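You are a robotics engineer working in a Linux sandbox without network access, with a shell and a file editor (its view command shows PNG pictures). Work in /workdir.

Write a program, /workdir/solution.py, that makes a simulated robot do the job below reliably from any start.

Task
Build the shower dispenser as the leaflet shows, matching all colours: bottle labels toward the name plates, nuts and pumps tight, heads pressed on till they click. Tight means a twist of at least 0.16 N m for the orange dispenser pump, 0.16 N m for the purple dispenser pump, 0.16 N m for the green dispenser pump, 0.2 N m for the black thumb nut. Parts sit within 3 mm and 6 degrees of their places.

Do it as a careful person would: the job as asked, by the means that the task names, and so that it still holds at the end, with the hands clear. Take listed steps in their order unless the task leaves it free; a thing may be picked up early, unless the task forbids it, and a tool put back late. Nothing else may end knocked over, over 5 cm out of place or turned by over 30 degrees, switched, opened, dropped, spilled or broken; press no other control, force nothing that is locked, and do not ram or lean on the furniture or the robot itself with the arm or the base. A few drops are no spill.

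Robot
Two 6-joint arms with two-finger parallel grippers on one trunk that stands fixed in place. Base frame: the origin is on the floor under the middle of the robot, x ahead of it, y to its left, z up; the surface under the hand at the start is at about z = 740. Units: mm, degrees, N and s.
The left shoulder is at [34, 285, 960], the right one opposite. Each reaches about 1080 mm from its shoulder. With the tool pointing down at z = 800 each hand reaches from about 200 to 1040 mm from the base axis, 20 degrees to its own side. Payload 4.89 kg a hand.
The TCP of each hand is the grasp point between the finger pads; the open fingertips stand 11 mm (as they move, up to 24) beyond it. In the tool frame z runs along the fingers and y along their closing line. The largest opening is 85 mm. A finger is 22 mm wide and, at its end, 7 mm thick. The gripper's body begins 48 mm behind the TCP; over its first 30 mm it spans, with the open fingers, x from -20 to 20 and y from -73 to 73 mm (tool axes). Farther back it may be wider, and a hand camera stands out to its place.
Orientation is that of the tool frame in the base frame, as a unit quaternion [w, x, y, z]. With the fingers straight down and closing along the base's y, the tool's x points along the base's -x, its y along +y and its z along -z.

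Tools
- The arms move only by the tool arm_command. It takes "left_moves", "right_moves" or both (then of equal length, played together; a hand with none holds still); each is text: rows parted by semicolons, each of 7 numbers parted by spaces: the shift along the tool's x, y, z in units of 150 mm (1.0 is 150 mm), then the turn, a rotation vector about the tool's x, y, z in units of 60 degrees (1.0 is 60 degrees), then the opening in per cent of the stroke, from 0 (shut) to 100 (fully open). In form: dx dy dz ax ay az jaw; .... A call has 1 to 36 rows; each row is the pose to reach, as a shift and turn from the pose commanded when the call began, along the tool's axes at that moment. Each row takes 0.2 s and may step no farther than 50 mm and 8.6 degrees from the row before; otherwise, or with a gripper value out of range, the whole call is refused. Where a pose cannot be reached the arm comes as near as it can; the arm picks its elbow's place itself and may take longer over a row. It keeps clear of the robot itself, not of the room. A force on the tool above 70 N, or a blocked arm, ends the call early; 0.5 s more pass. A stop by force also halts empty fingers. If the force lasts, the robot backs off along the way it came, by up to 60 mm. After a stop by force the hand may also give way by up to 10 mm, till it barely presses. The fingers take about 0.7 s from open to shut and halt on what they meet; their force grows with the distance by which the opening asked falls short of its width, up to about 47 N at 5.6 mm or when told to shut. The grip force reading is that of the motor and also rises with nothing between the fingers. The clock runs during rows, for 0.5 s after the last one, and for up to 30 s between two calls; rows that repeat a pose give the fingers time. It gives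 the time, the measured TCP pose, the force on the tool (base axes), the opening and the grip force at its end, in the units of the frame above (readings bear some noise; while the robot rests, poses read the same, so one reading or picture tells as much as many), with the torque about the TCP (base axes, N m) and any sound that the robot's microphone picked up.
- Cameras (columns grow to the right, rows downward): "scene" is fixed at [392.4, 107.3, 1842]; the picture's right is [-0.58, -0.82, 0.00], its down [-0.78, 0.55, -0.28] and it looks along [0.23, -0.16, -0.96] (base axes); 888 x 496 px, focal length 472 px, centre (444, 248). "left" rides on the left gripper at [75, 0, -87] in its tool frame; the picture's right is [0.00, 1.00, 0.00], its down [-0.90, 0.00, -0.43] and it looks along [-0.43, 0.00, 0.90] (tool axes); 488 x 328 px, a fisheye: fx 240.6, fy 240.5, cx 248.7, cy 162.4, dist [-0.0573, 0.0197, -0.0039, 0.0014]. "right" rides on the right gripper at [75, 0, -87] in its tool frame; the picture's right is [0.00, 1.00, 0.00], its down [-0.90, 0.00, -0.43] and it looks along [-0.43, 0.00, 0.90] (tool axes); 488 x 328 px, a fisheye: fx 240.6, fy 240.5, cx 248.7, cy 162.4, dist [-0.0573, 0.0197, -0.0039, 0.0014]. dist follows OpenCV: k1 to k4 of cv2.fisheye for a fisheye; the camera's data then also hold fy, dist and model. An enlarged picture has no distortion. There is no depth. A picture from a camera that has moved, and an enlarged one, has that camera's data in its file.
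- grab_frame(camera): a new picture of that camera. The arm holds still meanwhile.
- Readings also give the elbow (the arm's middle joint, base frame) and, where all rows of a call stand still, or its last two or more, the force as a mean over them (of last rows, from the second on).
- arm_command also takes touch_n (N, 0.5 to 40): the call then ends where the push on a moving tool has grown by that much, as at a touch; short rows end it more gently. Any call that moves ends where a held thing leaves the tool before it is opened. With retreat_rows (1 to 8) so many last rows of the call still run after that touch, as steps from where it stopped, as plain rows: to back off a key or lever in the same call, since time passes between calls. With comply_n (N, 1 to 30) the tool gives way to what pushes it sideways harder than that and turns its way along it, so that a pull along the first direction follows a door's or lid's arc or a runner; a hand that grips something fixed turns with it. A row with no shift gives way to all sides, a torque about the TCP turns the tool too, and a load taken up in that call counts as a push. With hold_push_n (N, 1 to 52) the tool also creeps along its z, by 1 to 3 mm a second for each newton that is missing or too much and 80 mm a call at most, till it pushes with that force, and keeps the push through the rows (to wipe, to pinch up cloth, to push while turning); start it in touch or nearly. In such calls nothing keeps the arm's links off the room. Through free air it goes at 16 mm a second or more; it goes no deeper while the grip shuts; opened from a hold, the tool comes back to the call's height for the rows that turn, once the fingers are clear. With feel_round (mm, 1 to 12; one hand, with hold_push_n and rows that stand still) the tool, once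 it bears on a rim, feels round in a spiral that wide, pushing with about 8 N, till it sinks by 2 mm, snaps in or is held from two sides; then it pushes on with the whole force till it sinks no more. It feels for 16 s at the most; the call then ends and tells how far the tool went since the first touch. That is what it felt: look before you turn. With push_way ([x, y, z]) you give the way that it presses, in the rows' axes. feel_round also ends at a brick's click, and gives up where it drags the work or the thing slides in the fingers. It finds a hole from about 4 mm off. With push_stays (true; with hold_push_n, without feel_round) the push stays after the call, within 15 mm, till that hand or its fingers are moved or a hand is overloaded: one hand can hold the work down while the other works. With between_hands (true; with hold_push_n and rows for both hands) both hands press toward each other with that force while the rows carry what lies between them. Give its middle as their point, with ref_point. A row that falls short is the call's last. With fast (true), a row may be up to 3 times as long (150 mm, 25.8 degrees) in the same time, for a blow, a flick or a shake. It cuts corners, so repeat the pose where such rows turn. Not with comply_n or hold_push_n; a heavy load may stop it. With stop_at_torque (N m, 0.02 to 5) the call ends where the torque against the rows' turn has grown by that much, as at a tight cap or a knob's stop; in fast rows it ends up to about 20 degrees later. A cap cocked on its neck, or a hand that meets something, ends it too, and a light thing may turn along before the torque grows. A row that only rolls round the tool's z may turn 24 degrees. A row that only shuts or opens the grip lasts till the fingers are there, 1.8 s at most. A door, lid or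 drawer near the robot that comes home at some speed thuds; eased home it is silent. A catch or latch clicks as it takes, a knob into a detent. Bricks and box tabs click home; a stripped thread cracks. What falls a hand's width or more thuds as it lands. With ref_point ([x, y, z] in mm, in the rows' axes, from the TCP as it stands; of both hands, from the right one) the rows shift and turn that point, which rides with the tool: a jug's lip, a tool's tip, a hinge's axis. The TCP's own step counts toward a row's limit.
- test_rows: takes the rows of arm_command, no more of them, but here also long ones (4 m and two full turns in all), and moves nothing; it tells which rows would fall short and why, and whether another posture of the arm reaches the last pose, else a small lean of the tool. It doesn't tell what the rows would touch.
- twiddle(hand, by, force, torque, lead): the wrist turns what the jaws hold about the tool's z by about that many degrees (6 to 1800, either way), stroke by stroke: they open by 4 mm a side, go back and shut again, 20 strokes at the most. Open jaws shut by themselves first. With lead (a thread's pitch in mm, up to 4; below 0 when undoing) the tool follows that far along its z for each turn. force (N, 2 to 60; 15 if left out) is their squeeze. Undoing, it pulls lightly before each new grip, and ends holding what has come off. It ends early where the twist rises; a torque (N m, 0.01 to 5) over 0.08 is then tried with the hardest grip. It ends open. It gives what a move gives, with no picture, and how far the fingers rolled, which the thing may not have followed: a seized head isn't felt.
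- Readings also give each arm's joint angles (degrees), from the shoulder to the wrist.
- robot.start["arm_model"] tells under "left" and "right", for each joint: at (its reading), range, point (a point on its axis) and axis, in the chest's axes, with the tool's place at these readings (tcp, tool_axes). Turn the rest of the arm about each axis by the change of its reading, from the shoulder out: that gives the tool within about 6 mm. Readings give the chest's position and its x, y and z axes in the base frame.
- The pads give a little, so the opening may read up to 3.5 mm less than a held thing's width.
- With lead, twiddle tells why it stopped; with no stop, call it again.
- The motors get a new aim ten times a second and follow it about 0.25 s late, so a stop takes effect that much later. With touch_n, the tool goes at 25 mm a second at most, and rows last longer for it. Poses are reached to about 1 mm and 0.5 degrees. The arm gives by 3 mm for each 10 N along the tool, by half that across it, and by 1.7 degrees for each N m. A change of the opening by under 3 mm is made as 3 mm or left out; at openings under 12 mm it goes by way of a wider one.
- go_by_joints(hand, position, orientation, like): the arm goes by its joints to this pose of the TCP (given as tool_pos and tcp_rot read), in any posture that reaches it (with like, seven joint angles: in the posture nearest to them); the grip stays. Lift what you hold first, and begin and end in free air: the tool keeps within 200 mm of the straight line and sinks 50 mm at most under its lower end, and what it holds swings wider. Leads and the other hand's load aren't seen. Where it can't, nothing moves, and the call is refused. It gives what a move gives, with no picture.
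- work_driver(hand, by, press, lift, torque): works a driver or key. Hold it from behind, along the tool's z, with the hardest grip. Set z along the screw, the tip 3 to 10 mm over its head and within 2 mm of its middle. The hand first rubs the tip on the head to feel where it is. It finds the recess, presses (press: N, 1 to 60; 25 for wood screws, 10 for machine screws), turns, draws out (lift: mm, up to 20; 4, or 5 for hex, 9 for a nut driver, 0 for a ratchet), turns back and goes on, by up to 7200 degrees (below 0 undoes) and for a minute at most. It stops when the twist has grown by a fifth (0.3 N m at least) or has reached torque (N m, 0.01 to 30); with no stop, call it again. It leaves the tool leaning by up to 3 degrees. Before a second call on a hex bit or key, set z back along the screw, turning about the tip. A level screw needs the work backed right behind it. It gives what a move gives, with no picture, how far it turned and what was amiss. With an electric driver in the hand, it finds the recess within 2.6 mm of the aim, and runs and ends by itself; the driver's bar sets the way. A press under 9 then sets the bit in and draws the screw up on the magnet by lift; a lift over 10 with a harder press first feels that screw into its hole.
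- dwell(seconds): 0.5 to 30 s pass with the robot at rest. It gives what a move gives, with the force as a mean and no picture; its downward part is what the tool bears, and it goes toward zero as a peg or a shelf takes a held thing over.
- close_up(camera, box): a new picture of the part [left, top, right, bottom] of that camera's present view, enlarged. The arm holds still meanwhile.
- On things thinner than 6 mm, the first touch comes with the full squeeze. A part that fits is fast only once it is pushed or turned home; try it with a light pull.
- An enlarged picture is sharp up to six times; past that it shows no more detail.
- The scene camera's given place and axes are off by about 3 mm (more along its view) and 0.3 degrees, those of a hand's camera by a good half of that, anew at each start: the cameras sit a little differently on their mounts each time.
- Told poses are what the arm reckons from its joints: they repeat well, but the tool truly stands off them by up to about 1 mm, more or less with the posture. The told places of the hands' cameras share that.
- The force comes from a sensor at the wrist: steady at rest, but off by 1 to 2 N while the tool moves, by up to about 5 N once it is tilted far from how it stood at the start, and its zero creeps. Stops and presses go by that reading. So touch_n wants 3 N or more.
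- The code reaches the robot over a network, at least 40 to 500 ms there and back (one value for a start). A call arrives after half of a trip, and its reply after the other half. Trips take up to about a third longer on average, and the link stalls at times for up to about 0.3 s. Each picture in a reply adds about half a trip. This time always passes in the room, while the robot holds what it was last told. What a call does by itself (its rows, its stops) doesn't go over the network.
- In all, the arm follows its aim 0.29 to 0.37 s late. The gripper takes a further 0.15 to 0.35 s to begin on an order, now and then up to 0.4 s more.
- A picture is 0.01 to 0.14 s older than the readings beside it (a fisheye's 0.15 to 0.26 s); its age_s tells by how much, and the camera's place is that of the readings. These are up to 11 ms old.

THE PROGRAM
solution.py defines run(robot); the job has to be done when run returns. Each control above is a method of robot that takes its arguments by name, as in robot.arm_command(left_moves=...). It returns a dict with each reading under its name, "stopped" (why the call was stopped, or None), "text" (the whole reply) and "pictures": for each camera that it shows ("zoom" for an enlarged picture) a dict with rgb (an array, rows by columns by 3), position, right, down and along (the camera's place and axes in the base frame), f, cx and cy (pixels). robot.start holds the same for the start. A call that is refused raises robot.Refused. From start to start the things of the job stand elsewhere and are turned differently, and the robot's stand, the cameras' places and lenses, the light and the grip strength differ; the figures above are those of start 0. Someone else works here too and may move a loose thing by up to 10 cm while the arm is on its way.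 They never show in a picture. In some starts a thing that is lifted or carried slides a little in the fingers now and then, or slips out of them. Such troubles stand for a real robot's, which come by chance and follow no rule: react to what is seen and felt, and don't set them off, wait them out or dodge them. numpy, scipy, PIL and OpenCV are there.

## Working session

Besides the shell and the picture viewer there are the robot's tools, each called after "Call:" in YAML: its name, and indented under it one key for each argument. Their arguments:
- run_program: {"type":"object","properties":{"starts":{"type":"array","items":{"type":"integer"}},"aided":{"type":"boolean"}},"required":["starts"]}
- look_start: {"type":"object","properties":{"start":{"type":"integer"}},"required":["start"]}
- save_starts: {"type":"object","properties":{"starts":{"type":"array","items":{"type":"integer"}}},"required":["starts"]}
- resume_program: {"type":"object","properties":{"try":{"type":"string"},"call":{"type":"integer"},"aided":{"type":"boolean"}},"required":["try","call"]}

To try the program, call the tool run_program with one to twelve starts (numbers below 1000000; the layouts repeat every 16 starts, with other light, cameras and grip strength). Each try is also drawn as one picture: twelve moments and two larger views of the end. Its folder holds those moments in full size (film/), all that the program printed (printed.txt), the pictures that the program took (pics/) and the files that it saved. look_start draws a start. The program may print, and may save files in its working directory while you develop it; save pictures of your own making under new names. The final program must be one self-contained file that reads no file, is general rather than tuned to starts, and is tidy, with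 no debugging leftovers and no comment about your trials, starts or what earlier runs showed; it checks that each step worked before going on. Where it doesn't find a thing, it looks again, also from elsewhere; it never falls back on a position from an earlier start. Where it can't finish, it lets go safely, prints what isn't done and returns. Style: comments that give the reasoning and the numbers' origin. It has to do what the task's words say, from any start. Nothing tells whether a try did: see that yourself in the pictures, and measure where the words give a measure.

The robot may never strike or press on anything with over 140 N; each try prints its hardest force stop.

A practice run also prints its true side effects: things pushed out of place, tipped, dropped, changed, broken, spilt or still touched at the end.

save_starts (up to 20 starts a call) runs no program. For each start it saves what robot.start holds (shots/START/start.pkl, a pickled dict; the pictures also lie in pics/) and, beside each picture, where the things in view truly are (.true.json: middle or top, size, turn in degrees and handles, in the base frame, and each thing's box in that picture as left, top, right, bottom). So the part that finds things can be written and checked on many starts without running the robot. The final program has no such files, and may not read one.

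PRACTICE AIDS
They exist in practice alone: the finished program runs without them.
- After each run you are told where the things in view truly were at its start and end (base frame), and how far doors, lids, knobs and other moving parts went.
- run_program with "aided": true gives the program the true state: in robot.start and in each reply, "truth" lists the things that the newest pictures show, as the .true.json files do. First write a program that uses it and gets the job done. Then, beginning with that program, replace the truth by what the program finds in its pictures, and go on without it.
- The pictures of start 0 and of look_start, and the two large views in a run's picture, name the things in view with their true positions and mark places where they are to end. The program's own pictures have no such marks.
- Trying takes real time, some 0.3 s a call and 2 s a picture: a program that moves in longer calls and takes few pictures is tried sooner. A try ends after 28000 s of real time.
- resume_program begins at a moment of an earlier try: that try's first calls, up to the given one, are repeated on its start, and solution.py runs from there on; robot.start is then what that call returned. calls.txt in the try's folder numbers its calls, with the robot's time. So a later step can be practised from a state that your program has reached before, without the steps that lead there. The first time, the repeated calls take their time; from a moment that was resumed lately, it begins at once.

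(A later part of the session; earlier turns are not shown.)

```bash
cd /workdir/dev; wc -l src/*.py; cat src/70_job.py
```

```text
   118 src/00_head.py
   224 src/10_shapes.py
   164 src/20_arm.py
   367 src/30_view.py
   261 src/40_recognise.py
   300 src/50_plan.py
   395 src/60_bench.py
   468 src/70_job.py
  2297 total
# ---------------------------------------------------------------------------------------------
# Handling the parts
# ---------------------------------------------------------------------------------------------

TOUCH = 5.0  # N; the force reading is off by up to 2 N while the tool moves
# A nut or a pump meets its thread this far over its seat, and a head its catch.
STAND_OFF = {NUT: 7.0, PUMP: 6.0, HEAD: 6.0}
# Pitch, and the twist to reach: the 0.2 and 0.16 N m asked for, with 40 % in hand.
THREADS = {NUT: (1.25, 0.28), PUMP: (3.0, 0.23)}
# The turns about its axis that leave a part the same; the others are round.
ALIKE = {BOTTLE: (0,), HEAD: (0,), BAR: (0, 180)}
# How far the hand may lean on a part that it fits.
LEANS = {BOTTLE: 30, SPACER: 75, BAR: 15, NUT: 0, PUMP: 75, HEAD: 15}
# Where to try again when a part comes down on a rim: two rings, a chamfer's width apart.
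RETRIES = [r * turn(a * Z) @ X for r, step in ((1.4, 60), (2.8, 36)) for a in range(0, 360, step)]

# seat is the part's pose in the bracket's frame; mate names the step whose part it goes on.
Step = collections.namedtuple("Step", "name shape colour seat mate")


def stages(colours):
    """The leaflet's steps. The heights add up from the parts' sizes."""
    bays, studs = list(zip(colours, BAY_Y)), list(zip(("left", "right"), STUD_Y))
    return [
        [Step(f"{c} bottle", BOTTLE, c, upright((0, y, 5), 180), None) for c, y in bays],
        [Step(f"{side} spacer", SPACER, None, upright((0, y, 5)), None) for side, y in studs[::-1]],
        [Step("lock bar", BAR, None, upright((0, 0, 100)), None)],
        [Step(f"{side} nut", NUT, "black", upright((0, y, 108)), None) for side, y in studs],
        [Step(f"{c} pump", PUMP, c, upright((0, y, 113)), f"{c} bottle") for c, y in bays],
        [Step(f"{c} head", HEAD, c, upright((0, y, 138), 180), f"{c} pump") for c, y in bays],
    ]


class Hold:
    """A part in a hand."""

    def __init__(self, arm, thing, grip):
        self.arm, self.thing, self.grip = arm, thing, grip
        # The pads have drawn the part to the middle and squared it; the rest is as it lay.
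        seen, planned = inverse(arm.T) @ thing.T, inverse(grip.G)
        self.part = pose(planned[:3, 3] + (seen - planned)[:3, 3] * (1, 0, 1), planned[:3, :3])
        self.sighted = None  # the part's pose in the hand as the camera has it

    @property
    def firm(self):
        """The opening may read 3.5 mm under a held part's width."""
        return -self.grip.give < self.arm.width - self.grip.width < 3

    def check(self):
        if not self.firm:
            raise Trouble(f"the fingers stand at {self.arm.width:.1f} mm, not on the part")

    def watch(self):
        """Looks whether the part has slid or swung between the pads since the last look."""
        self.check()
        T = self.arm.T
        thing = self.thing.at(T @ (self.part if self.sighted is None else self.sighted))
        views = [self.arm.look(ball(thing.middle, thing.shape.radius + 14)).behind([])]
        pads = apply(T, (tip_reach(self.grip.width) - 6) * Z)
        if self.sighted is None:
            self.sighted = inverse(T) @ fit(thing, views, ways_to_slip(thing, T, pads), (1.5, 1, 1, 0.8)).T
        else:
            slip = inverse(T) @ after_slip(thing, views, T, pads).T @ inverse(self.sighted)
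            self.part, self.sighted = slip @ self.part, slip @ self.sighted

    def tool_for(self, goal):
        return goal @ inverse(self.part)

    @property
    def load(self):
        return apply(self.part, self.thing.shape.skin)


class Job:
    def __init__(self, robot):
        self.bench = Bench(robot)
        self.hold = None
        self.done = set()
        self.dragging = True

    # -- Picking up and putting down ----------------------------------------------------------

    def plan(self, thing, pinches, lean, goals, lay=UPRIGHT):
        bench = self.bench
        ground, others = bench.ground(), bench.others(thing)
        obstacles = Obstacles(ground + others)
        things = [thing]
        if thing.shape is SPACER and tilt_of(thing.T) > 45 and lay == UPRIGHT:  # either end may become the top
            things.append(thing.at(thing.T @ pose(2 * SPACER.bulk, turn(180 * Y))))
        options = [(cost, (t, grip)) for t in things
                   for cost, grip in grips(t, obstacles, pinches, range(-lean, lean + 1, 15), lay)]
        return plan_move(bench.arms, ground, others, bench.floor, options, goals)

    def pick(self, plan, listed):
        """Takes the thing as planned; listed is its entry on the map."""
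        bench, (arm, thing, grip, opening, _) = self.bench, plan
        bench.take_note()
        bench.travel(arm, backed_off(thing.T @ grip.G, grip.back), opening)
        # A last look: someone may have moved it while the arm was on its way.
        view = arm.look(ball(thing.middle, thing.shape.radius + 16)).behind(bench.others(listed))
        seen = fit(slide(thing, [view], (3, 3, 0), 0.6)[0], [view], ON_TABLE, (1.5, 1, 1, 0.8))
        painted = paint_on(seen, view) if thing.colour else None
        if support(seen, [view]) < 0.4 or (painted is not None and painted < 0.3):
            bench.replace(listed, None)
            raise Trouble("it is no longer there")
        self.reach_in(arm, seen.T @ grip.G, grip.back)
        bench.replace(listed, None)
        arm.set_jaw(0)
        self.hold = Hold(arm, seen, grip)
        if not self.hold.firm:
            arm.mishaps.append(arm.T)
        self.hold.watch()

    @staticmethod
    def reach_in(arm, T, back):
        """Takes the open fingers round a part, ready to stop if they meet anything."""
        arm.go(backed_off(T, back))
        arm.move(T, touch_n=TOUCH)
        if norm(arm.T[:3, 3] - T[:3, 3]) > 2.5:
            arm.mishaps.append(T)
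            arm.go(backed_off(T, back))
            raise Trouble("the fingers did not get round it")

    def carry(self, goal):
        """Takes the held part to over its goal."""
        hold = self.hold
        self.bench.travel(hold.arm, hold.tool_for(goal), load=hold.load)
        hold.watch()

    def lower(self, goal, reach=4.0):
        """Lets the held part down till it touches; gives its height over the goal."""
        arm, T = self.hold.arm, self.hold.tool_for(goal)
        arm.go(at_height(T, max(arm.T[2, 3], T[2, 3])))
        if arm.T[2, 3] < T[2, 3] + 12 or arm.move(shifted(T, 10 * Z), touch_n=TOUCH):
            arm.move(shifted(T, -reach * Z), step=1.5, touch_n=TOUCH)
        self.hold.check()
        return arm.T[2, 3] - T[2, 3]

    def let_go(self):
        hold, self.hold = self.hold, None
        hold.arm.set_jaw(max(hold.grip.width, hold.arm.width) + LET_GO)
        hold.arm.go(backed_off(hold.arm.T, hold.grip.back))

    def put_down(self, goal):
        self.carry(goal)
        self.lower(goal, reach=8)
        self.bench.loose.append(self.hold.thing.at(self.hold.arm.T @ self.hold.part))
        self.let_go()

    def insert(self, goal):
        """Lets the held part down into its place, trying round it if it lands on a rim."""
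        arm = self.hold.arm
        for aside in [np.zeros(3)] + RETRIES:
            if self.lower(shifted(goal, aside)) < 3.0:
                return
            arm.go(shifted(arm.T, 4 * Z))
            self.hold.watch()
        raise Trouble("it does not go in")

    def free_spots(self, thing):
        """Places on the board with room round them, the roomiest and nearest first."""
        bench = self.bench
        spots = apply(bench.board, [(x, side * y, 0) for x in (-110, -60, -10)
                                    for y in range(170, 340, 40) for side in (1, -1)])
        room = Obstacles(bench.others(thing)).gaps(spots + 20 * Z, 90.0)
        costs = 90 - room + np.linalg.norm(spots - thing.middle, axis=1) / 10
        return spots[np.argsort(costs)[:3]]

    def move_aside(self, thing, lay):
        """Takes a part to a free spot and puts it down in a given way; False if it can't be done."""
        spots = self.free_spots(thing)

        def goals(grip):
            R, lying = turn(swing(grip.up, Z)), abs(grip.up[2]) < 0.8
            R = turn(-heading(R @ (Z if lying else X)) * Z) @ R
            for (rank, spot), yaw in itertools.product(enumerate(spots), range(0, 360, 30)):
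                # A part with its top toward the robot is taken with the hand leaning that way.
                yield 4 * rank + lying * abs(yaw - 180) / 6, resting(thing.shape, turn(yaw * Z) @ R, spot, spot[2])

        pinches, lean = (rough_pinches(thing), 60) if lay == AS_IT_LIES else (PINCHES[thing.shape], 165)
        plan = self.plan(thing, pinches, lean, goals, lay)
        if plan:
            self.pick(plan, thing)
            self.put_down(plan.goal)
        return bool(plan)

    def drag(self, thing):
        """Draws a part out of a tight spot with the shut fingertips; False if it can't be done."""
        bench = self.bench
        plan = plan_drag(bench.arms, bench.ground(), bench.others(thing), bench.floor, thing)
        if plan:
            arm, T, way = plan
            bench.take_note()
            bench.travel(arm, backed_off(shifted(T, 5 * Z), 50), opening=0)
            arm.mishaps.append(T)  # should it take a second drag, that is made another way
            if arm.move(shifted(T, 5 * Z), touch_n=TOUCH):
                arm.move(shifted(T, -4 * Z), step=1.5, touch_n=TOUCH)
                arm.move(shifted(arm.T, way), step=6.0, hold_push_n=8, push_way=(-arm.T[2, :3]).tolist())
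                bench.replace(thing, thing.at(shifted(thing.T, way)))
            arm.go(shifted(arm.T, 8 * Z), backed_off(shifted(arm.T, 8 * Z), 50))
            arm.way_in = []
        return bool(plan)

    def rearrange(self, thing):
        """Stands a part up at a free spot, or else does what comes nearest to that."""
        if thing.shape is not PUMP and self.move_aside(thing, UPRIGHT):
            return
        if thing.shape is not BAR and self.move_aside(thing, ON_ITS_SIDE):
            return
        for _ in range(2):  # the last resorts are less sure, so they take turns
            self.dragging = not self.dragging
            if self.drag(thing) if self.dragging else self.move_aside(thing, AS_IT_LIES):
                return
        raise Trouble("there is no room to take it")

    def free_hand(self, step):
        """Sets down what the hand still holds after a step has failed."""
        bench, hold = self.bench, self.hold
        loose = step.name not in bench.fitted
        if loose and hold.firm:
            home = hold.thing.T
            if hold.thing.shape is SPACER:  # its peg is as hard to hit as its stud
                home = upright(self.free_spots(hold.thing)[0], yaw_of(hold.arm.T @ hold.part))
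            with contextlib.suppress(Trouble):
                self.put_down(home)
        if self.hold and loose and hold.firm:  # no way home: down to whatever lies under it
            drop = apply(hold.arm.T, hold.load)[:, 2].min() - bench.floor + BOARD_THICK
            with contextlib.suppress(Trouble):
                hold.arm.move(shifted(hold.arm.T, -drop * Z), touch_n=TOUCH)
        if self.hold:
            with contextlib.suppress(Trouble):
                self.let_go()

    def recover(self, step):
        """Frees the hand, and finds a lost part: till it is on the map, a hand might run into it."""
        bench, hold = self.bench, self.hold
        kind, seat = (step.shape, step.colour), bench.bracket.T @ step.seat
        if hold:
            over_seat = norm((hold.arm.T @ hold.part - seat)[:2, 3]) < 25
            self.free_hand(step)
            if over_seat and kind in bench.missing() and step.name not in bench.fitted:
                bench.fitted[step.name] = Thing(step.shape, seat, step.colour)  # it may have fallen in
                with contextlib.suppress(Trouble):
                    self.inspect(step)
        if kind in bench.missing():
            with contextlib.suppress(Trouble):
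                bench.survey([kind])

    # -- Fitting ------------------------------------------------------------------------------

    def measure_seat(self, arm, step):
        """Where a part has to go, as this arm sees it."""
        bench = self.bench
        nominal = bench.bracket.T @ step.seat
        mate = bench.fitted.get(step.mate, bench.bracket)
        whole = step.shape in (BOTTLE, BAR)
        top = apply(bench.bracket.T, (*step.seat[:2, 3], max(STUD_TOP, step.seat[2, 3]) - 2))
        views = bench.study(arm, mate.points if whole else ball(top, 8), mate)
        ways = ON_TABLE if whole else FREE[:, :2]
        seen = fit(slide(mate, views, (3, 3, 0), 0.5)[0], views, ways, (1.2, 1, 0.8, 0.8))
        if support(seen, views) < 0.4:
            raise Trouble("its place is not to be seen")
        if whole:
            bench.bracket = seen
        if step.mate:
            return pose((*seen.T[:2, 3], nominal[2, 3]), nominal[:3, :3])
        return seen.T @ step.seat

    def place(self, step):
        """Takes a part to its place, and keeps hold of it.

        False if it lay so badly that it has only been set down better.
        """
        bench = self.bench
        nominal = bench.bracket.T @ step.seat
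        thing = bench.locate(step.shape, step.colour, nominal[:3, 3])
        stand_off = STAND_OFF.get(step.shape, 0) * Z
        spins = [upright((0, 0, 0), a) for a in ALIKE.get(step.shape, range(0, 360, 30))]
        pinches = [pinch for pinch in PINCHES[step.shape] if pinch.cost == 0]
        plan = self.plan(thing, pinches, LEANS[step.shape],
                         lambda grip: [(0, shifted(nominal, stand_off) @ spin) for spin in spins])
        if not plan:
            self.rearrange(thing)
            return False
        seat = self.measure_seat(plan.arm, step)
        goal = seat @ inverse(nominal) @ plan.goal
        self.pick(plan, thing)
        self.carry(goal)
        self.insert(goal)
        bench.fitted[step.name] = Thing(step.shape, seat, step.colour)
        return True

    def stance_over(self, step, height, opening, yaws=(0, -45, 45, -90, 90)):
        """An arm and an upright tool pose, with the fingertips this high on a fitted part."""
        bench = self.bench
        part = bench.fitted[step.name]
        obstacles = Obstacles(bench.others(part))
        tcp = part.T[:3, 3] + (height + tip_reach(opening)) * Z
        stances = [(arm, tool_down(tcp, yaw)) for arm in bench.arms for yaw in yaws]
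        stances = [(arm, T) for arm, T in stances
                   if arm.reaches(shifted(T, 45 * Z)) and obstacles.hand_gap(T, opening + LET_GO) > 1]
        if not stances:
            raise Trouble("no hand gets at it")
        return min(stances, key=lambda s: norm(s[0].T[:3, 3] - tcp) + abs(s[0].solve(s[1]).roll)
                   + 10 * s[0].dislike(s[1]))

    def regrip(self, step, height, **options):
        """Puts the open fingers upright round a part that stands this far over its seat."""
        pinch = PINCHES[step.shape][0]
        arm, T = self.stance_over(step, height + 3.5, pinch.width, **options)
        grip = Grip(inverse(shifted(self.bench.fitted[step.name].T, height * Z)) @ T, pinch.width, pinch.give, Z, 45)
        self.bench.travel(arm, backed_off(T, grip.back), pinch.width + LET_GO)
        self.reach_in(arm, T, grip.back)
        self.hold = Hold(arm, self.bench.fitted[step.name].at(T @ inverse(grip.G)), grip)

    def twiddle(self, by, lead, **options):
        """Turns what the hand is round; gives the degrees that the fingers rolled."""
        arm = self.hold.arm
        arm.call("twiddle", hand=arm.side, by=by, force=15, lead=lead, **options)
        arm.jaw = min(arm.width, FULL_OPEN)
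        rolled = re.search(r"fingers rolled: (-?[\d.]+)", arm.text)
        return float(rolled[1]) if rolled else 0.0

    def tighten(self, step, height):
        """Screws a nut or pump down till the twist is reached."""
        lead, torque = THREADS[step.shape]
        hold = self.hold
        if hold:
            tips = apply(inverse(hold.part), tip_reach(hold.grip.width) * Z)
            if tilt_of(hold.part) < 176 or norm(tips[:2]) > 2 or tips[2] > 7:
                self.let_go()  # the wrist has to turn about the part's axis, with a full grip
        if not self.hold:
            self.regrip(step, height)
        left = 1.6 * 360 * STAND_OFF[step.shape] / lead
        while left > 0:
            left -= max(self.twiddle(1800, lead, torque=torque), 200)
            if "rose to the torque" in self.hold.arm.text:
                return self.let_go()
            if self.hold.arm.stopped:
                break
        self.let_go()
        raise Trouble("it does not get tight")

    @staticmethod
    def push(arm, forces, stir=0.0):
        """Presses down harder and harder, stirring by so many mm; True as soon as it clicks."""
        arm.heard = ""
        for force in forces:
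            rows = [(shifted(arm.T, stir * turn(a * Z) @ X), arm.jaw) for a in range(0, 420, 60)]
            arm.play(rows + [(arm.T, arm.jaw)], hold_push_n=force, push_way=(-arm.T[2, :3]).tolist())
            if "snap" in arm.heard:
                return True
        return False

    def press(self, step, height):
        """Presses a head on till it clicks.

        The grip keeps it straight till it sticks on its stem, which takes 20 N. The grip slides
        at about 30 N, so the rest is for the shut fingertips.
        """
        if self.hold:
            arm, seated = self.hold.arm, self.hold.tool_for(self.bench.fitted[step.name].T)
            clicked = self.push(arm, [16])
            if not clicked and (arm.T - seated)[2, 3] > STAND_OFF[HEAD] + 0.8:  # on the stem's rim
                clicked = self.push(arm, (10, 10), stir=1.5)
            clicked = clicked or self.push(arm, (21, 26))
            self.let_go()
            if clicked:
                return
        arm, T = self.stance_over(step, HEAD.points[:, 2].max() + height, 0)
        self.bench.travel(arm, shifted(T, 15 * Z), opening=0)
        arm.move(shifted(T, -5 * Z), step=2.0, touch_n=TOUCH)
        self.push(arm, (22, 30, 38, 46, 52))
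        arm.go(shifted(T, 25 * Z))

    def align(self, step, height, turned):
        """Turns a head back on its stem, with less twist than would loosen the pump."""
        yaw = yaw_of(self.bench.fitted[step.name].T) + turned
        self.regrip(step, height, yaws=[yaw + a + b for a in (0, 180) for b in (0, -20, 20)])
        arm = self.hold.arm
        arm.set_jaw(0)
        self.hold.check()
        arm.move(pose(arm.T[:3, 3], turn(-turned * Z) @ arm.T[:3, :3]), stop_at_torque=0.12)
        self.let_go()

    def inspect(self, step):
        """Looks at a fitted part; gives its height over its seat and how far it is turned.

        A part that is not there, or askew, is taken off the list of fitted ones.
        """
        bench = self.bench
        part = bench.fitted[step.name]
        views = bench.study(bench.nearest_arm(part.middle), part.points, part)
        guesses = [part.at(part.T @ upright(up * Z, yaw)) for up in np.arange(0, STAND_OFF.get(step.shape, 0) + 3, 2)
                   for yaw in ((0, -12, 12) if step.shape is HEAD else (0,))]
        seen = max((fit(g, views, FREE, CLOSING_IN[2:]) for g in guesses), key=lambda g: support(g, views))
        if not plain_to_see(seen, views):
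            seen = recognise(step.shape, step.colour, views, part.middle, bench.ground() + bench.others(part))
        if seen is None:
            del bench.fitted[step.name]
            raise Trouble("it is not in its place")
        off = inverse(part.T) @ seen.T
        high, turned = off[2, 3], yaw_of(off) if step.shape in ALIKE else 0.0
        faces = step.shape is not BOTTLE or max(s or 0 for s in label_signs(seen, views)[1:]) < 0.2
        if (norm((seen.middle - part.middle)[:2]) > 2.8 or tilt_of(off) > 5 or not faces
                or (step.shape not in STAND_OFF and (high > 2.8 or abs(turned) > 5))):
            del bench.fitted[step.name]
            bench.loose.append(seen)
            raise Trouble("it sits askew")
        return high, turned

    def fit_part(self, step):
        """One attempt at a step, from wherever an earlier one has left the part."""
        if step.name in self.bench.fitted:
            height, turned = self.inspect(step)
        elif self.place(step):
            height, turned = STAND_OFF.get(step.shape, 0), 0.0
        else:
            return
        if step.shape in THREADS:
            self.tighten(step, height)
        elif step.shape is HEAD:
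            if abs(turned) > 3:
                self.align(step, height, turned)
            if height > 1.5:
                self.press(step, height)
        elif self.hold:
            self.let_go()
        height, turned = self.inspect(step)
        if height > 2.5 or abs(turned) > 4.5:
            raise Trouble(f"it stands {height:.1f} mm high and is turned by {turned:.0f} degrees")
        self.done.add(step.name)

    def do_stage(self, stage):
        """Fits a stage's parts, whose order is free. True if all are done."""
        pending, troubles = collections.deque(stage), collections.Counter()
        for _ in range(6 * len(stage) + 6):
            step = pending[0]
            try:
                self.fit_part(step)
            except Trouble as trouble:
                print(f"{step.name}: {trouble}")
                self.recover(step)
                troubles[step.name] += 1
                pending.rotate(-1)
            if step.name in self.done or troubles[step.name] > 6:
                pending = collections.deque(other for other in pending if other is not step)
            if not pending:
                break
        return all(step.name in self.done for step in stage)

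    def build(self):
        self.bench.take_bearings()
        self.bench.survey([(BOTTLE, colour) for colour in COLOURS])
        all(self.do_stage(stage) for stage in stages(self.bench.colours))


def run(robot):
    job = Job(robot)
    try:
        job.build()
    except Trouble as trouble:
        print(trouble)
    for arm in job.bench.arms:
        with contextlib.suppress(Trouble):
            job.bench.park(arm)
    undone = [step.name for stage in stages(COLOURS) for step in stage if step.name not in job.done]
    print("Not done: " + ", ".join(undone) if undone else "The dispenser is built.")
```

```bash
cd /workdir/dev; cat src/50_plan.py
```

```text
# ---------------------------------------------------------------------------------------------
# Planning grips and ways
# ---------------------------------------------------------------------------------------------

def cheapest(options, *stages, patience=60):
    """Best-first search over (cost, option) pairs.

    Each stage turns an option into further pairs, whose costs add up. Gives the cheapest option
    that passes all stages, or None; the last stage, the slow one, is tried only so often.
    """
    order = itertools.count()
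    heap = [(cost, next(order), 0, option) for cost, option in options]
    heapq.heapify(heap)
    while heap:
        cost, _, level, option = heapq.heappop(heap)
        if level == len(stages):
            return option
        patience -= level == len(stages) - 1
        if patience < 0:
            break
        for extra, refined in stages[level](option):
            heapq.heappush(heap, (cost + extra, next(order), level + 1, refined))
    return None


class Obstacles:
    """The blocks of many things, stacked so that all are tested at once."""

    def __init__(self, things):
        pairs = [(thing.T, block) for thing in things for block in thing.shape.blocks]
        self.R = np.array([T[:3, :3] for T, _ in pairs])
        self.centre = np.array([apply(T, block.centre) for T, block in pairs])
        self.half = np.array([block.half for _, block in pairs])
        self.radius = np.array([block.radius for _, block in pairs])
        self.extent = (np.abs(self.R) @ self.half[..., None])[..., 0]

    def gaps(self, points, horizon=35.0):
        """Each point's distance from the nearest block, up to the horizon."""
        near = np.all((self.centre + self.extent > points.min(0) - horizon)
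                      & (self.centre - self.extent < points.max(0) + horizon), axis=1)
        local = (points - self.centre[near, None]) @ self.R[near]
        return box_distance(local, self.half[near, None], self.radius[near, None]).min(0, initial=horizon)

    def hand_gap(self, T, opening):
        points, padding = hand_skin(round(opening))
        return (self.gaps(apply(T, points)) - padding).min()

    def arm_gap(self, arm, T):
        """The arm's joint housings are about 120 mm across."""
        balls = arm.solve(T).balls
        return -np.inf if balls is None else self.gaps(balls, 95.0).min() - 60


@functools.lru_cache(None)
def hand_skin(opening):
    """Points on the gripper, and how much each is padded for the coarser spacing farther back."""
    fingers = finger_blocks(opening)
    groups = [(skin(fingers[0::3], 6), 0), (skin(fingers[1::3], 8), 1),
              (skin(fingers[2::3], 12), 2), (skin(HAND_BODY, 18), 5)]
    return np.vstack([p for p, _ in groups]), np.concatenate([np.full(len(p), pad) for p, pad in groups])


def route(arm, obstacles, floor, start, end, openings, load=None):
    """A clear way, straight up, across and straight down, as (cost, its three corners) or None.

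    openings are those on the way up and after it; load holds points of what the hand carries,
    in the tool frame. The way across keeps 150 mm over the floor where the arm can: that clears
    a bottle which someone has put elsewhere.
    """
    body = hand_skin(round(openings[1]))[0]
    body = body if load is None else np.vstack([body, load])

    def gap(T, opening=openings[1], loaded=load is not None):
        carried = obstacles.gaps(apply(T, load)).min() if loaded else np.inf
        return min(obstacles.hand_gap(T, opening), obstacles.arm_gap(arm, T), carried)

    def rises(low, high, opening):
        least = min(gap(low, opening, False) - 0.5, 0.5)
        poses = np.linspace(low, high, int((high - low)[2, 3] / 15) + 2)
        return all(gap(T, opening, False) > least for T in poses)

    best = None
    for level in (150, 170, 200, 240, 290, 135, 110, 85, 60):
        a, b = (shifted(T, max(0, floor + level - apply(T, body)[:, 2].min()) * Z) for T in (start, end))
        lifts = arm.solve(a).spare > min(0.8, arm.solve(start).spare - 0.1)
        if not (lifts and arm.reaches(b) and gap(b) > 10):
            continue
        needed = np.clip(gap(a) - 1, 2, 10)  # a hand that starts in a tight spot has to get out
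        across = gap(a) > needed and arm.line(a, b, 25, 12, spare=0.5)
        if not across:
            continue
        least = min(gap(T) for T in [a] + across)
        cost = 2 * max(0, 25 - least) + 0.1 * max(0, 150 - level)
        if (least > needed and (best is None or cost < best[0])
                and rises(start, a, openings[0]) and rises(end, b, openings[1])):
            best = cost, (a, b, end)
            if least > 25:
                break
    return best


# Where the pads may bear on each part: the middle of a line along an axis, half of that line's
# length, the width there, the closing direction, how far that may be turned about the axis, a
# cost, that axis, and how far under the width the opening may read.
# A bottle's flat faces square it to the hand, so they come before its neck. A head that lies on
# its side can only be stood up by its back and the tip of its nozzle.
Pinch = collections.namedtuple("Pinch", "point span width across play cost axis give", defaults=(Z, 4.0))
PINCHES = {
    BOTTLE: [Pinch(vec(0, 0, 78), 12, 44, X, 0, 0), Pinch(vec(0, 0, 78), 12, 44, Y, 0, 0),
             Pinch(vec(0, 0, 109), 10, 22.5, X, 90, 12)],
    SPACER: [Pinch(vec(0, 0, 84), 10, 15, X, 90, 0)],
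    BAR: [Pinch(vec(0, 0, 4), 4, 40, X, 0, 0)],
    NUT: [Pinch(vec(0, 0, 9), 5, 26, X, 90, 0)],
    PUMP: [Pinch(vec(0, 0, 9.5), 7, 33, X, 90, 0)],
    HEAD: [Pinch(vec(0, 0, 9.5), 7, 21, Y, 22, 0), Pinch(vec(7.1, 0, 15), 3, 35.3, X, 18, 25)],
}
# How low the fingertips may be on a part that is fitted, in its own frame. They clear the
# bottles' shoulders under the bar, and the bar under the nuts and pumps, by 3 mm and more.
LOWEST_TIP = {BAR: 0.5, PUMP: 3.5}

# G is the tool's pose in the part's frame, up the part's direction that is to be on top when it
# is put down, and back how far the tool retreats along its z to get clear of the part.
Grip = collections.namedtuple("Grip", "G width give up back")
UPRIGHT, ON_ITS_SIDE, AS_IT_LIES = range(3)  # how a part is put down


def rough_pinches(thing):
    """Wherever two flat pads would hold a thing as it lies, if it may settle between them."""
    points, up = skin(thing.shape.blocks, 2), thing.T[2, :3]
    level = [turn(a * Z) @ X @ thing.T[:3, :3] for a in range(0, 180, 15)]
    for across in level + [v for v in (X, Y, Z, unit(np.cross(up, Z))) if abs(v @ up) < 0.7 < norm(v)]:
        along = unit(np.cross(up, across))
        for offset in range(-60, 61, 12):
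            band = points[abs((points - thing.shape.bulk) @ along - offset) < 11]
            if len(band) > 50:
                depths = band @ across
                a, b = (band[abs(depths - end) < 0.8].mean(0) for end in (depths.min(), depths.max()))
                width, skew = np.ptp(depths), norm(np.cross(b - a, across))
                if 7 < width < 65 and skew < min(0.3 * width, 7):  # within the pads' friction
                    yield Pinch((a + b) / 2, 3, width, across, 0, 2 * skew + abs(offset) / 4,
                                np.cross(across, along), width - 3)


def closing_directions(thing, pinch):
    """Directions, in the thing's frame, along which the pads may close on a pinch."""
    up, beside = thing.T[2, :3], np.cross(pinch.axis, pinch.across)
    level = heading((up @ beside, -up @ pinch.across)) if abs(up @ pinch.axis) < 0.998 else 0
    best = np.clip(wrap(level, 180), -pinch.play, pinch.play)
    spins = {best, 0} | {a for a in best + np.arange(-165, 180, 15) if -pinch.play <= a <= pinch.play}
    return [(sign * turn(a * pinch.axis) @ pinch.across, a) for a in spins for sign in (1, -1)]


def grips(thing, obstacles, pinches, leans, lay):
    """(cost, grip) pairs for a thing, with the tool at these angles to the pinches' axes.

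    For each way to turn the tool, it is shifted till the pads cover most of the pinch while
    the fingertips stay off the table, here and where the thing is put down.
    """
    depth, aside = (a.ravel() for a in np.meshgrid((15, 11, 8, 6, 4.5, 3, 1.5, 0), (0, 3, -3, 6, -6, 9, -9)))
    for pinch in pinches:
        along = np.linspace(-pinch.span, pinch.span, 9)
        corners = np.array([(x, s * (pinch.width / 2 + y), 0) for x in (-11, 11) for y in (0, 14) for s in (1, -1)])
        for (closing, spin), lean in itertools.product(closing_directions(thing, pinch), leans):
            approach = turn(lean * closing) @ -pinch.axis
            R = np.array([np.cross(closing, approach), closing, approach]).T
            side = np.cross(closing, Z)
            up = {UPRIGHT: Z, ON_ITS_SIDE: side * np.sign(-approach @ side), AS_IT_LIES: thing.T[2, :3]}[lay]
            steepness = np.degrees(np.arccos(np.clip([-approach @ thing.T[2, :3], -approach @ up], -1, 1)))
            if steepness.max() > (91 if thing.shape is BOTTLE else 68):
                continue
            tips = pinch.point + depth[:, None] * approach + aside[:, None] * R[:, 0]
            inside = np.minimum(depth[:, None] - along * (approach @ pinch.axis),
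                                11 - abs(along * (R[:, 0] @ pinch.axis) - aside[:, None]))
            cover = ramp(inside, 0, 4).mean(1)
            ends = tips[:, None] + corners @ R.T
            here = obstacles.gaps(apply(thing.T, ends).reshape(-1, 3)).reshape(len(tips), -1).min(1)
            sole = (thing.shape.points @ up).min() + 3
            there = 3 + (ends @ up).min(1) - (LOWEST_TIP.get(thing.shape, sole) if lay == UPRIGHT else sole)
            spare = np.minimum(here, there)
            cost = (30 * (1 - cover) + 8 * np.maximum(3 - spare, 0) + 0.4 * abs(aside) - 0.1 * depth
                    + np.where((cover < 0.35) | (spare < 1.2), np.inf, 0))
            if np.isfinite(cost.min()):
                G = pose(tips[cost.argmin()] - tip_reach(pinch.width) * approach, R)
                local = apply(inverse(G), thing.shape.points)
                back = min(tip_reach(pinch.width) - local[:, 2].min() + 15, 75)
                skew = 0.2 * abs(spin) if pinch.play < 90 else 0
                yield (cost.min() + pinch.cost + skew + (steepness ** 2).sum() / 150 + 6 * (lean != 0),
                       Grip(G, pinch.width, pinch.give, up, back))


def backed_off(T, by):
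    return shifted(T, -by * T[:3, 2])


# goal is the part's pose when it is let go, opening the one with which the fingers go round it.
Plan = collections.namedtuple("Plan", "arm thing grip opening goal")
LET_GO = 9.0  # how much wider than a part the fingers open to leave it


def plan_move(arms, ground, others, floor, options, goals):
    """The best way to move a thing, or None.

    options are (cost, (thing, grip)) pairs; goals gives (cost, pose) pairs for a grip.
    Room to the side is worth a cost; the fingertips are meant to come close to the ground.
    """
    room, everything, ground = Obstacles(others), Obstacles(ground + others), Obstacles(ground)

    def crowding(arm, T, grip, opening):
        """The cost of gripping or letting go at T; infinite if the hand has no room."""
        ready = backed_off(T, grip.back)
        if not (arm.reaches(T) and arm.reaches(ready)):
            return np.inf
        stances = ((T, grip.width), (T, opening), ((T + ready) / 2, opening), (ready, opening))
        gap = min(room.hand_gap(*stance) for stance in stances)
        if (min(gap, ground.hand_gap(T, grip.width), ground.hand_gap(T, opening)) < 1
                or min(everything.arm_gap(arm, T), everything.arm_gap(arm, ready)) < 12):
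            return np.inf
        return (3 * max(0, 9 - gap) + abs(arm.solve(T).roll) / 30 + norm(T[:3, 3] - arm.shoulder) / 30
                + arm.dislike(T))

    def take(option):
        thing, grip = option
        T = thing.T @ grip.G
        if Obstacles([thing]).hand_gap(T, grip.width + 6) > 0:
            for arm in arms:
                cost, opening = min((crowding(arm, T, grip, grip.width + spare) + extra, grip.width + spare)
                                    for spare, extra in ((16, 0), (9, 8)))
                if np.isfinite(cost):
                    yield cost, Plan(arm, thing, grip, opening, None)

    def put(plan):
        for cost, goal in goals(plan.grip):
            cost += crowding(plan.arm, goal @ plan.grip.G, plan.grip, plan.grip.width + LET_GO)
            if np.isfinite(cost):
                yield cost + norm(turn_of(goal[:3, :3] @ plan.thing.T[:3, :3].T)) / 40, plan._replace(goal=goal)

    def carry(plan):
        arm, thing, grip, opening, goal = plan
        load = apply(inverse(grip.G), thing.shape.skin)
        way = route(arm, everything, floor, thing.T @ grip.G, goal @ grip.G, [grip.width] * 2, load)
        ready = backed_off(thing.T @ grip.G, grip.back)
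        if way and route(arm, everything, floor, ready, ready, [opening] * 2):
            yield way[0], plan

    return cheapest(options, take, put, carry, patience=1200)




# T is the tool's pose as its shut fingertips meet the thing, way the shift that follows.
Drag = collections.namedtuple("Drag", "arm T way")


def plan_drag(arms, ground, others, floor, thing):
    """How fingertips pressed on a thing can draw it away from tall neighbours, or None."""
    room, everything, ground = Obstacles(others), Obstacles(ground + others), Obstacles(ground)
    body = apply(thing.T, skin(thing.shape.blocks, 5))
    over = apply(thing.T, thing.shape.blocks[0].centre + (thing.shape is BAR) * 29 * Y) + 200 * Z  # between two holes
    top = over - Z * thing.entry(over, -Z[None])[0]
    least = min(everything.gaps(body).min(), 0) - 1.5
    rolls = thing.shape not in (BAR, BOTTLE) and abs(thing.T[2, 2]) < 0.7
    tips = np.array([(x, y, tip_reach(0)) for x in (-11, 11) for y in (-8, 8)])

    def openness(shift):
        return room.gaps((vec(*thing.middle[:2], floor + 60) + shift)[None], 110.0)[0]

    def ways():
        for way in (turn(a * Z) @ X for a in range(0, 360, 15)):
            # What rolls out from under the fingers does not get far.
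            share = 1 - 0.8 * rolls * norm(np.cross(way, thing.T[:3, 2]))
            for length in range(5, 165, 5):
                beyond = vec(*(top + (length + 50) * way)[:2], floor - 30)
                if everything.gaps(body + length * way).min() < least or ground.gaps(beyond[None])[0] > 0:
                    break
                gain = openness(length * way) - openness(0)
                if length % 20 == 0 and gain > 8:
                    yield 0.1 * length - share * gain, length * way

    def stances(way):
        leans = [0 * X] + [angle * turn(a * Z) @ X for angle in (20, 35, 50) for a in range(0, 360, 45)]
        for yaw, lean in itertools.product(range(-135, 181, 45), leans):
            R = tool_down(top, yaw, lean)[:3, :3]
            heights = tips @ R[2]
            T = pose(top - R @ tips[heights < heights.min() + 0.5].mean(0), R)
            yield 0.5 * norm(lean), Drag(None, T, way)

    def has_room(drag):
        path = [shifted(drag.T, f * drag.way) for f in (0, 0.25, 0.5, 0.75, 1)]
        path += [backed_off(shifted(T, 5 * Z), back) for T in path[::4] for back in (25, 50)]
        if all(everything.hand_gap(T, 0) > 2 for T in path) and Obstacles([thing]).hand_gap(drag.T, 0) > -1.5:
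            for arm in arms:
                if all(arm.reaches(T) and everything.arm_gap(arm, T) > 12 for T in path):
                    yield norm(top - arm.shoulder) / 30 + arm.dislike(drag.T), drag._replace(arm=arm)

    def has_route(drag):
        ready = backed_off(shifted(drag.T, 5 * Z), 50)
        if route(drag.arm, everything, floor, ready, ready, [0, 0]):
            yield 0, drag

    return cheapest(ways(), stances, has_room, has_route)
```

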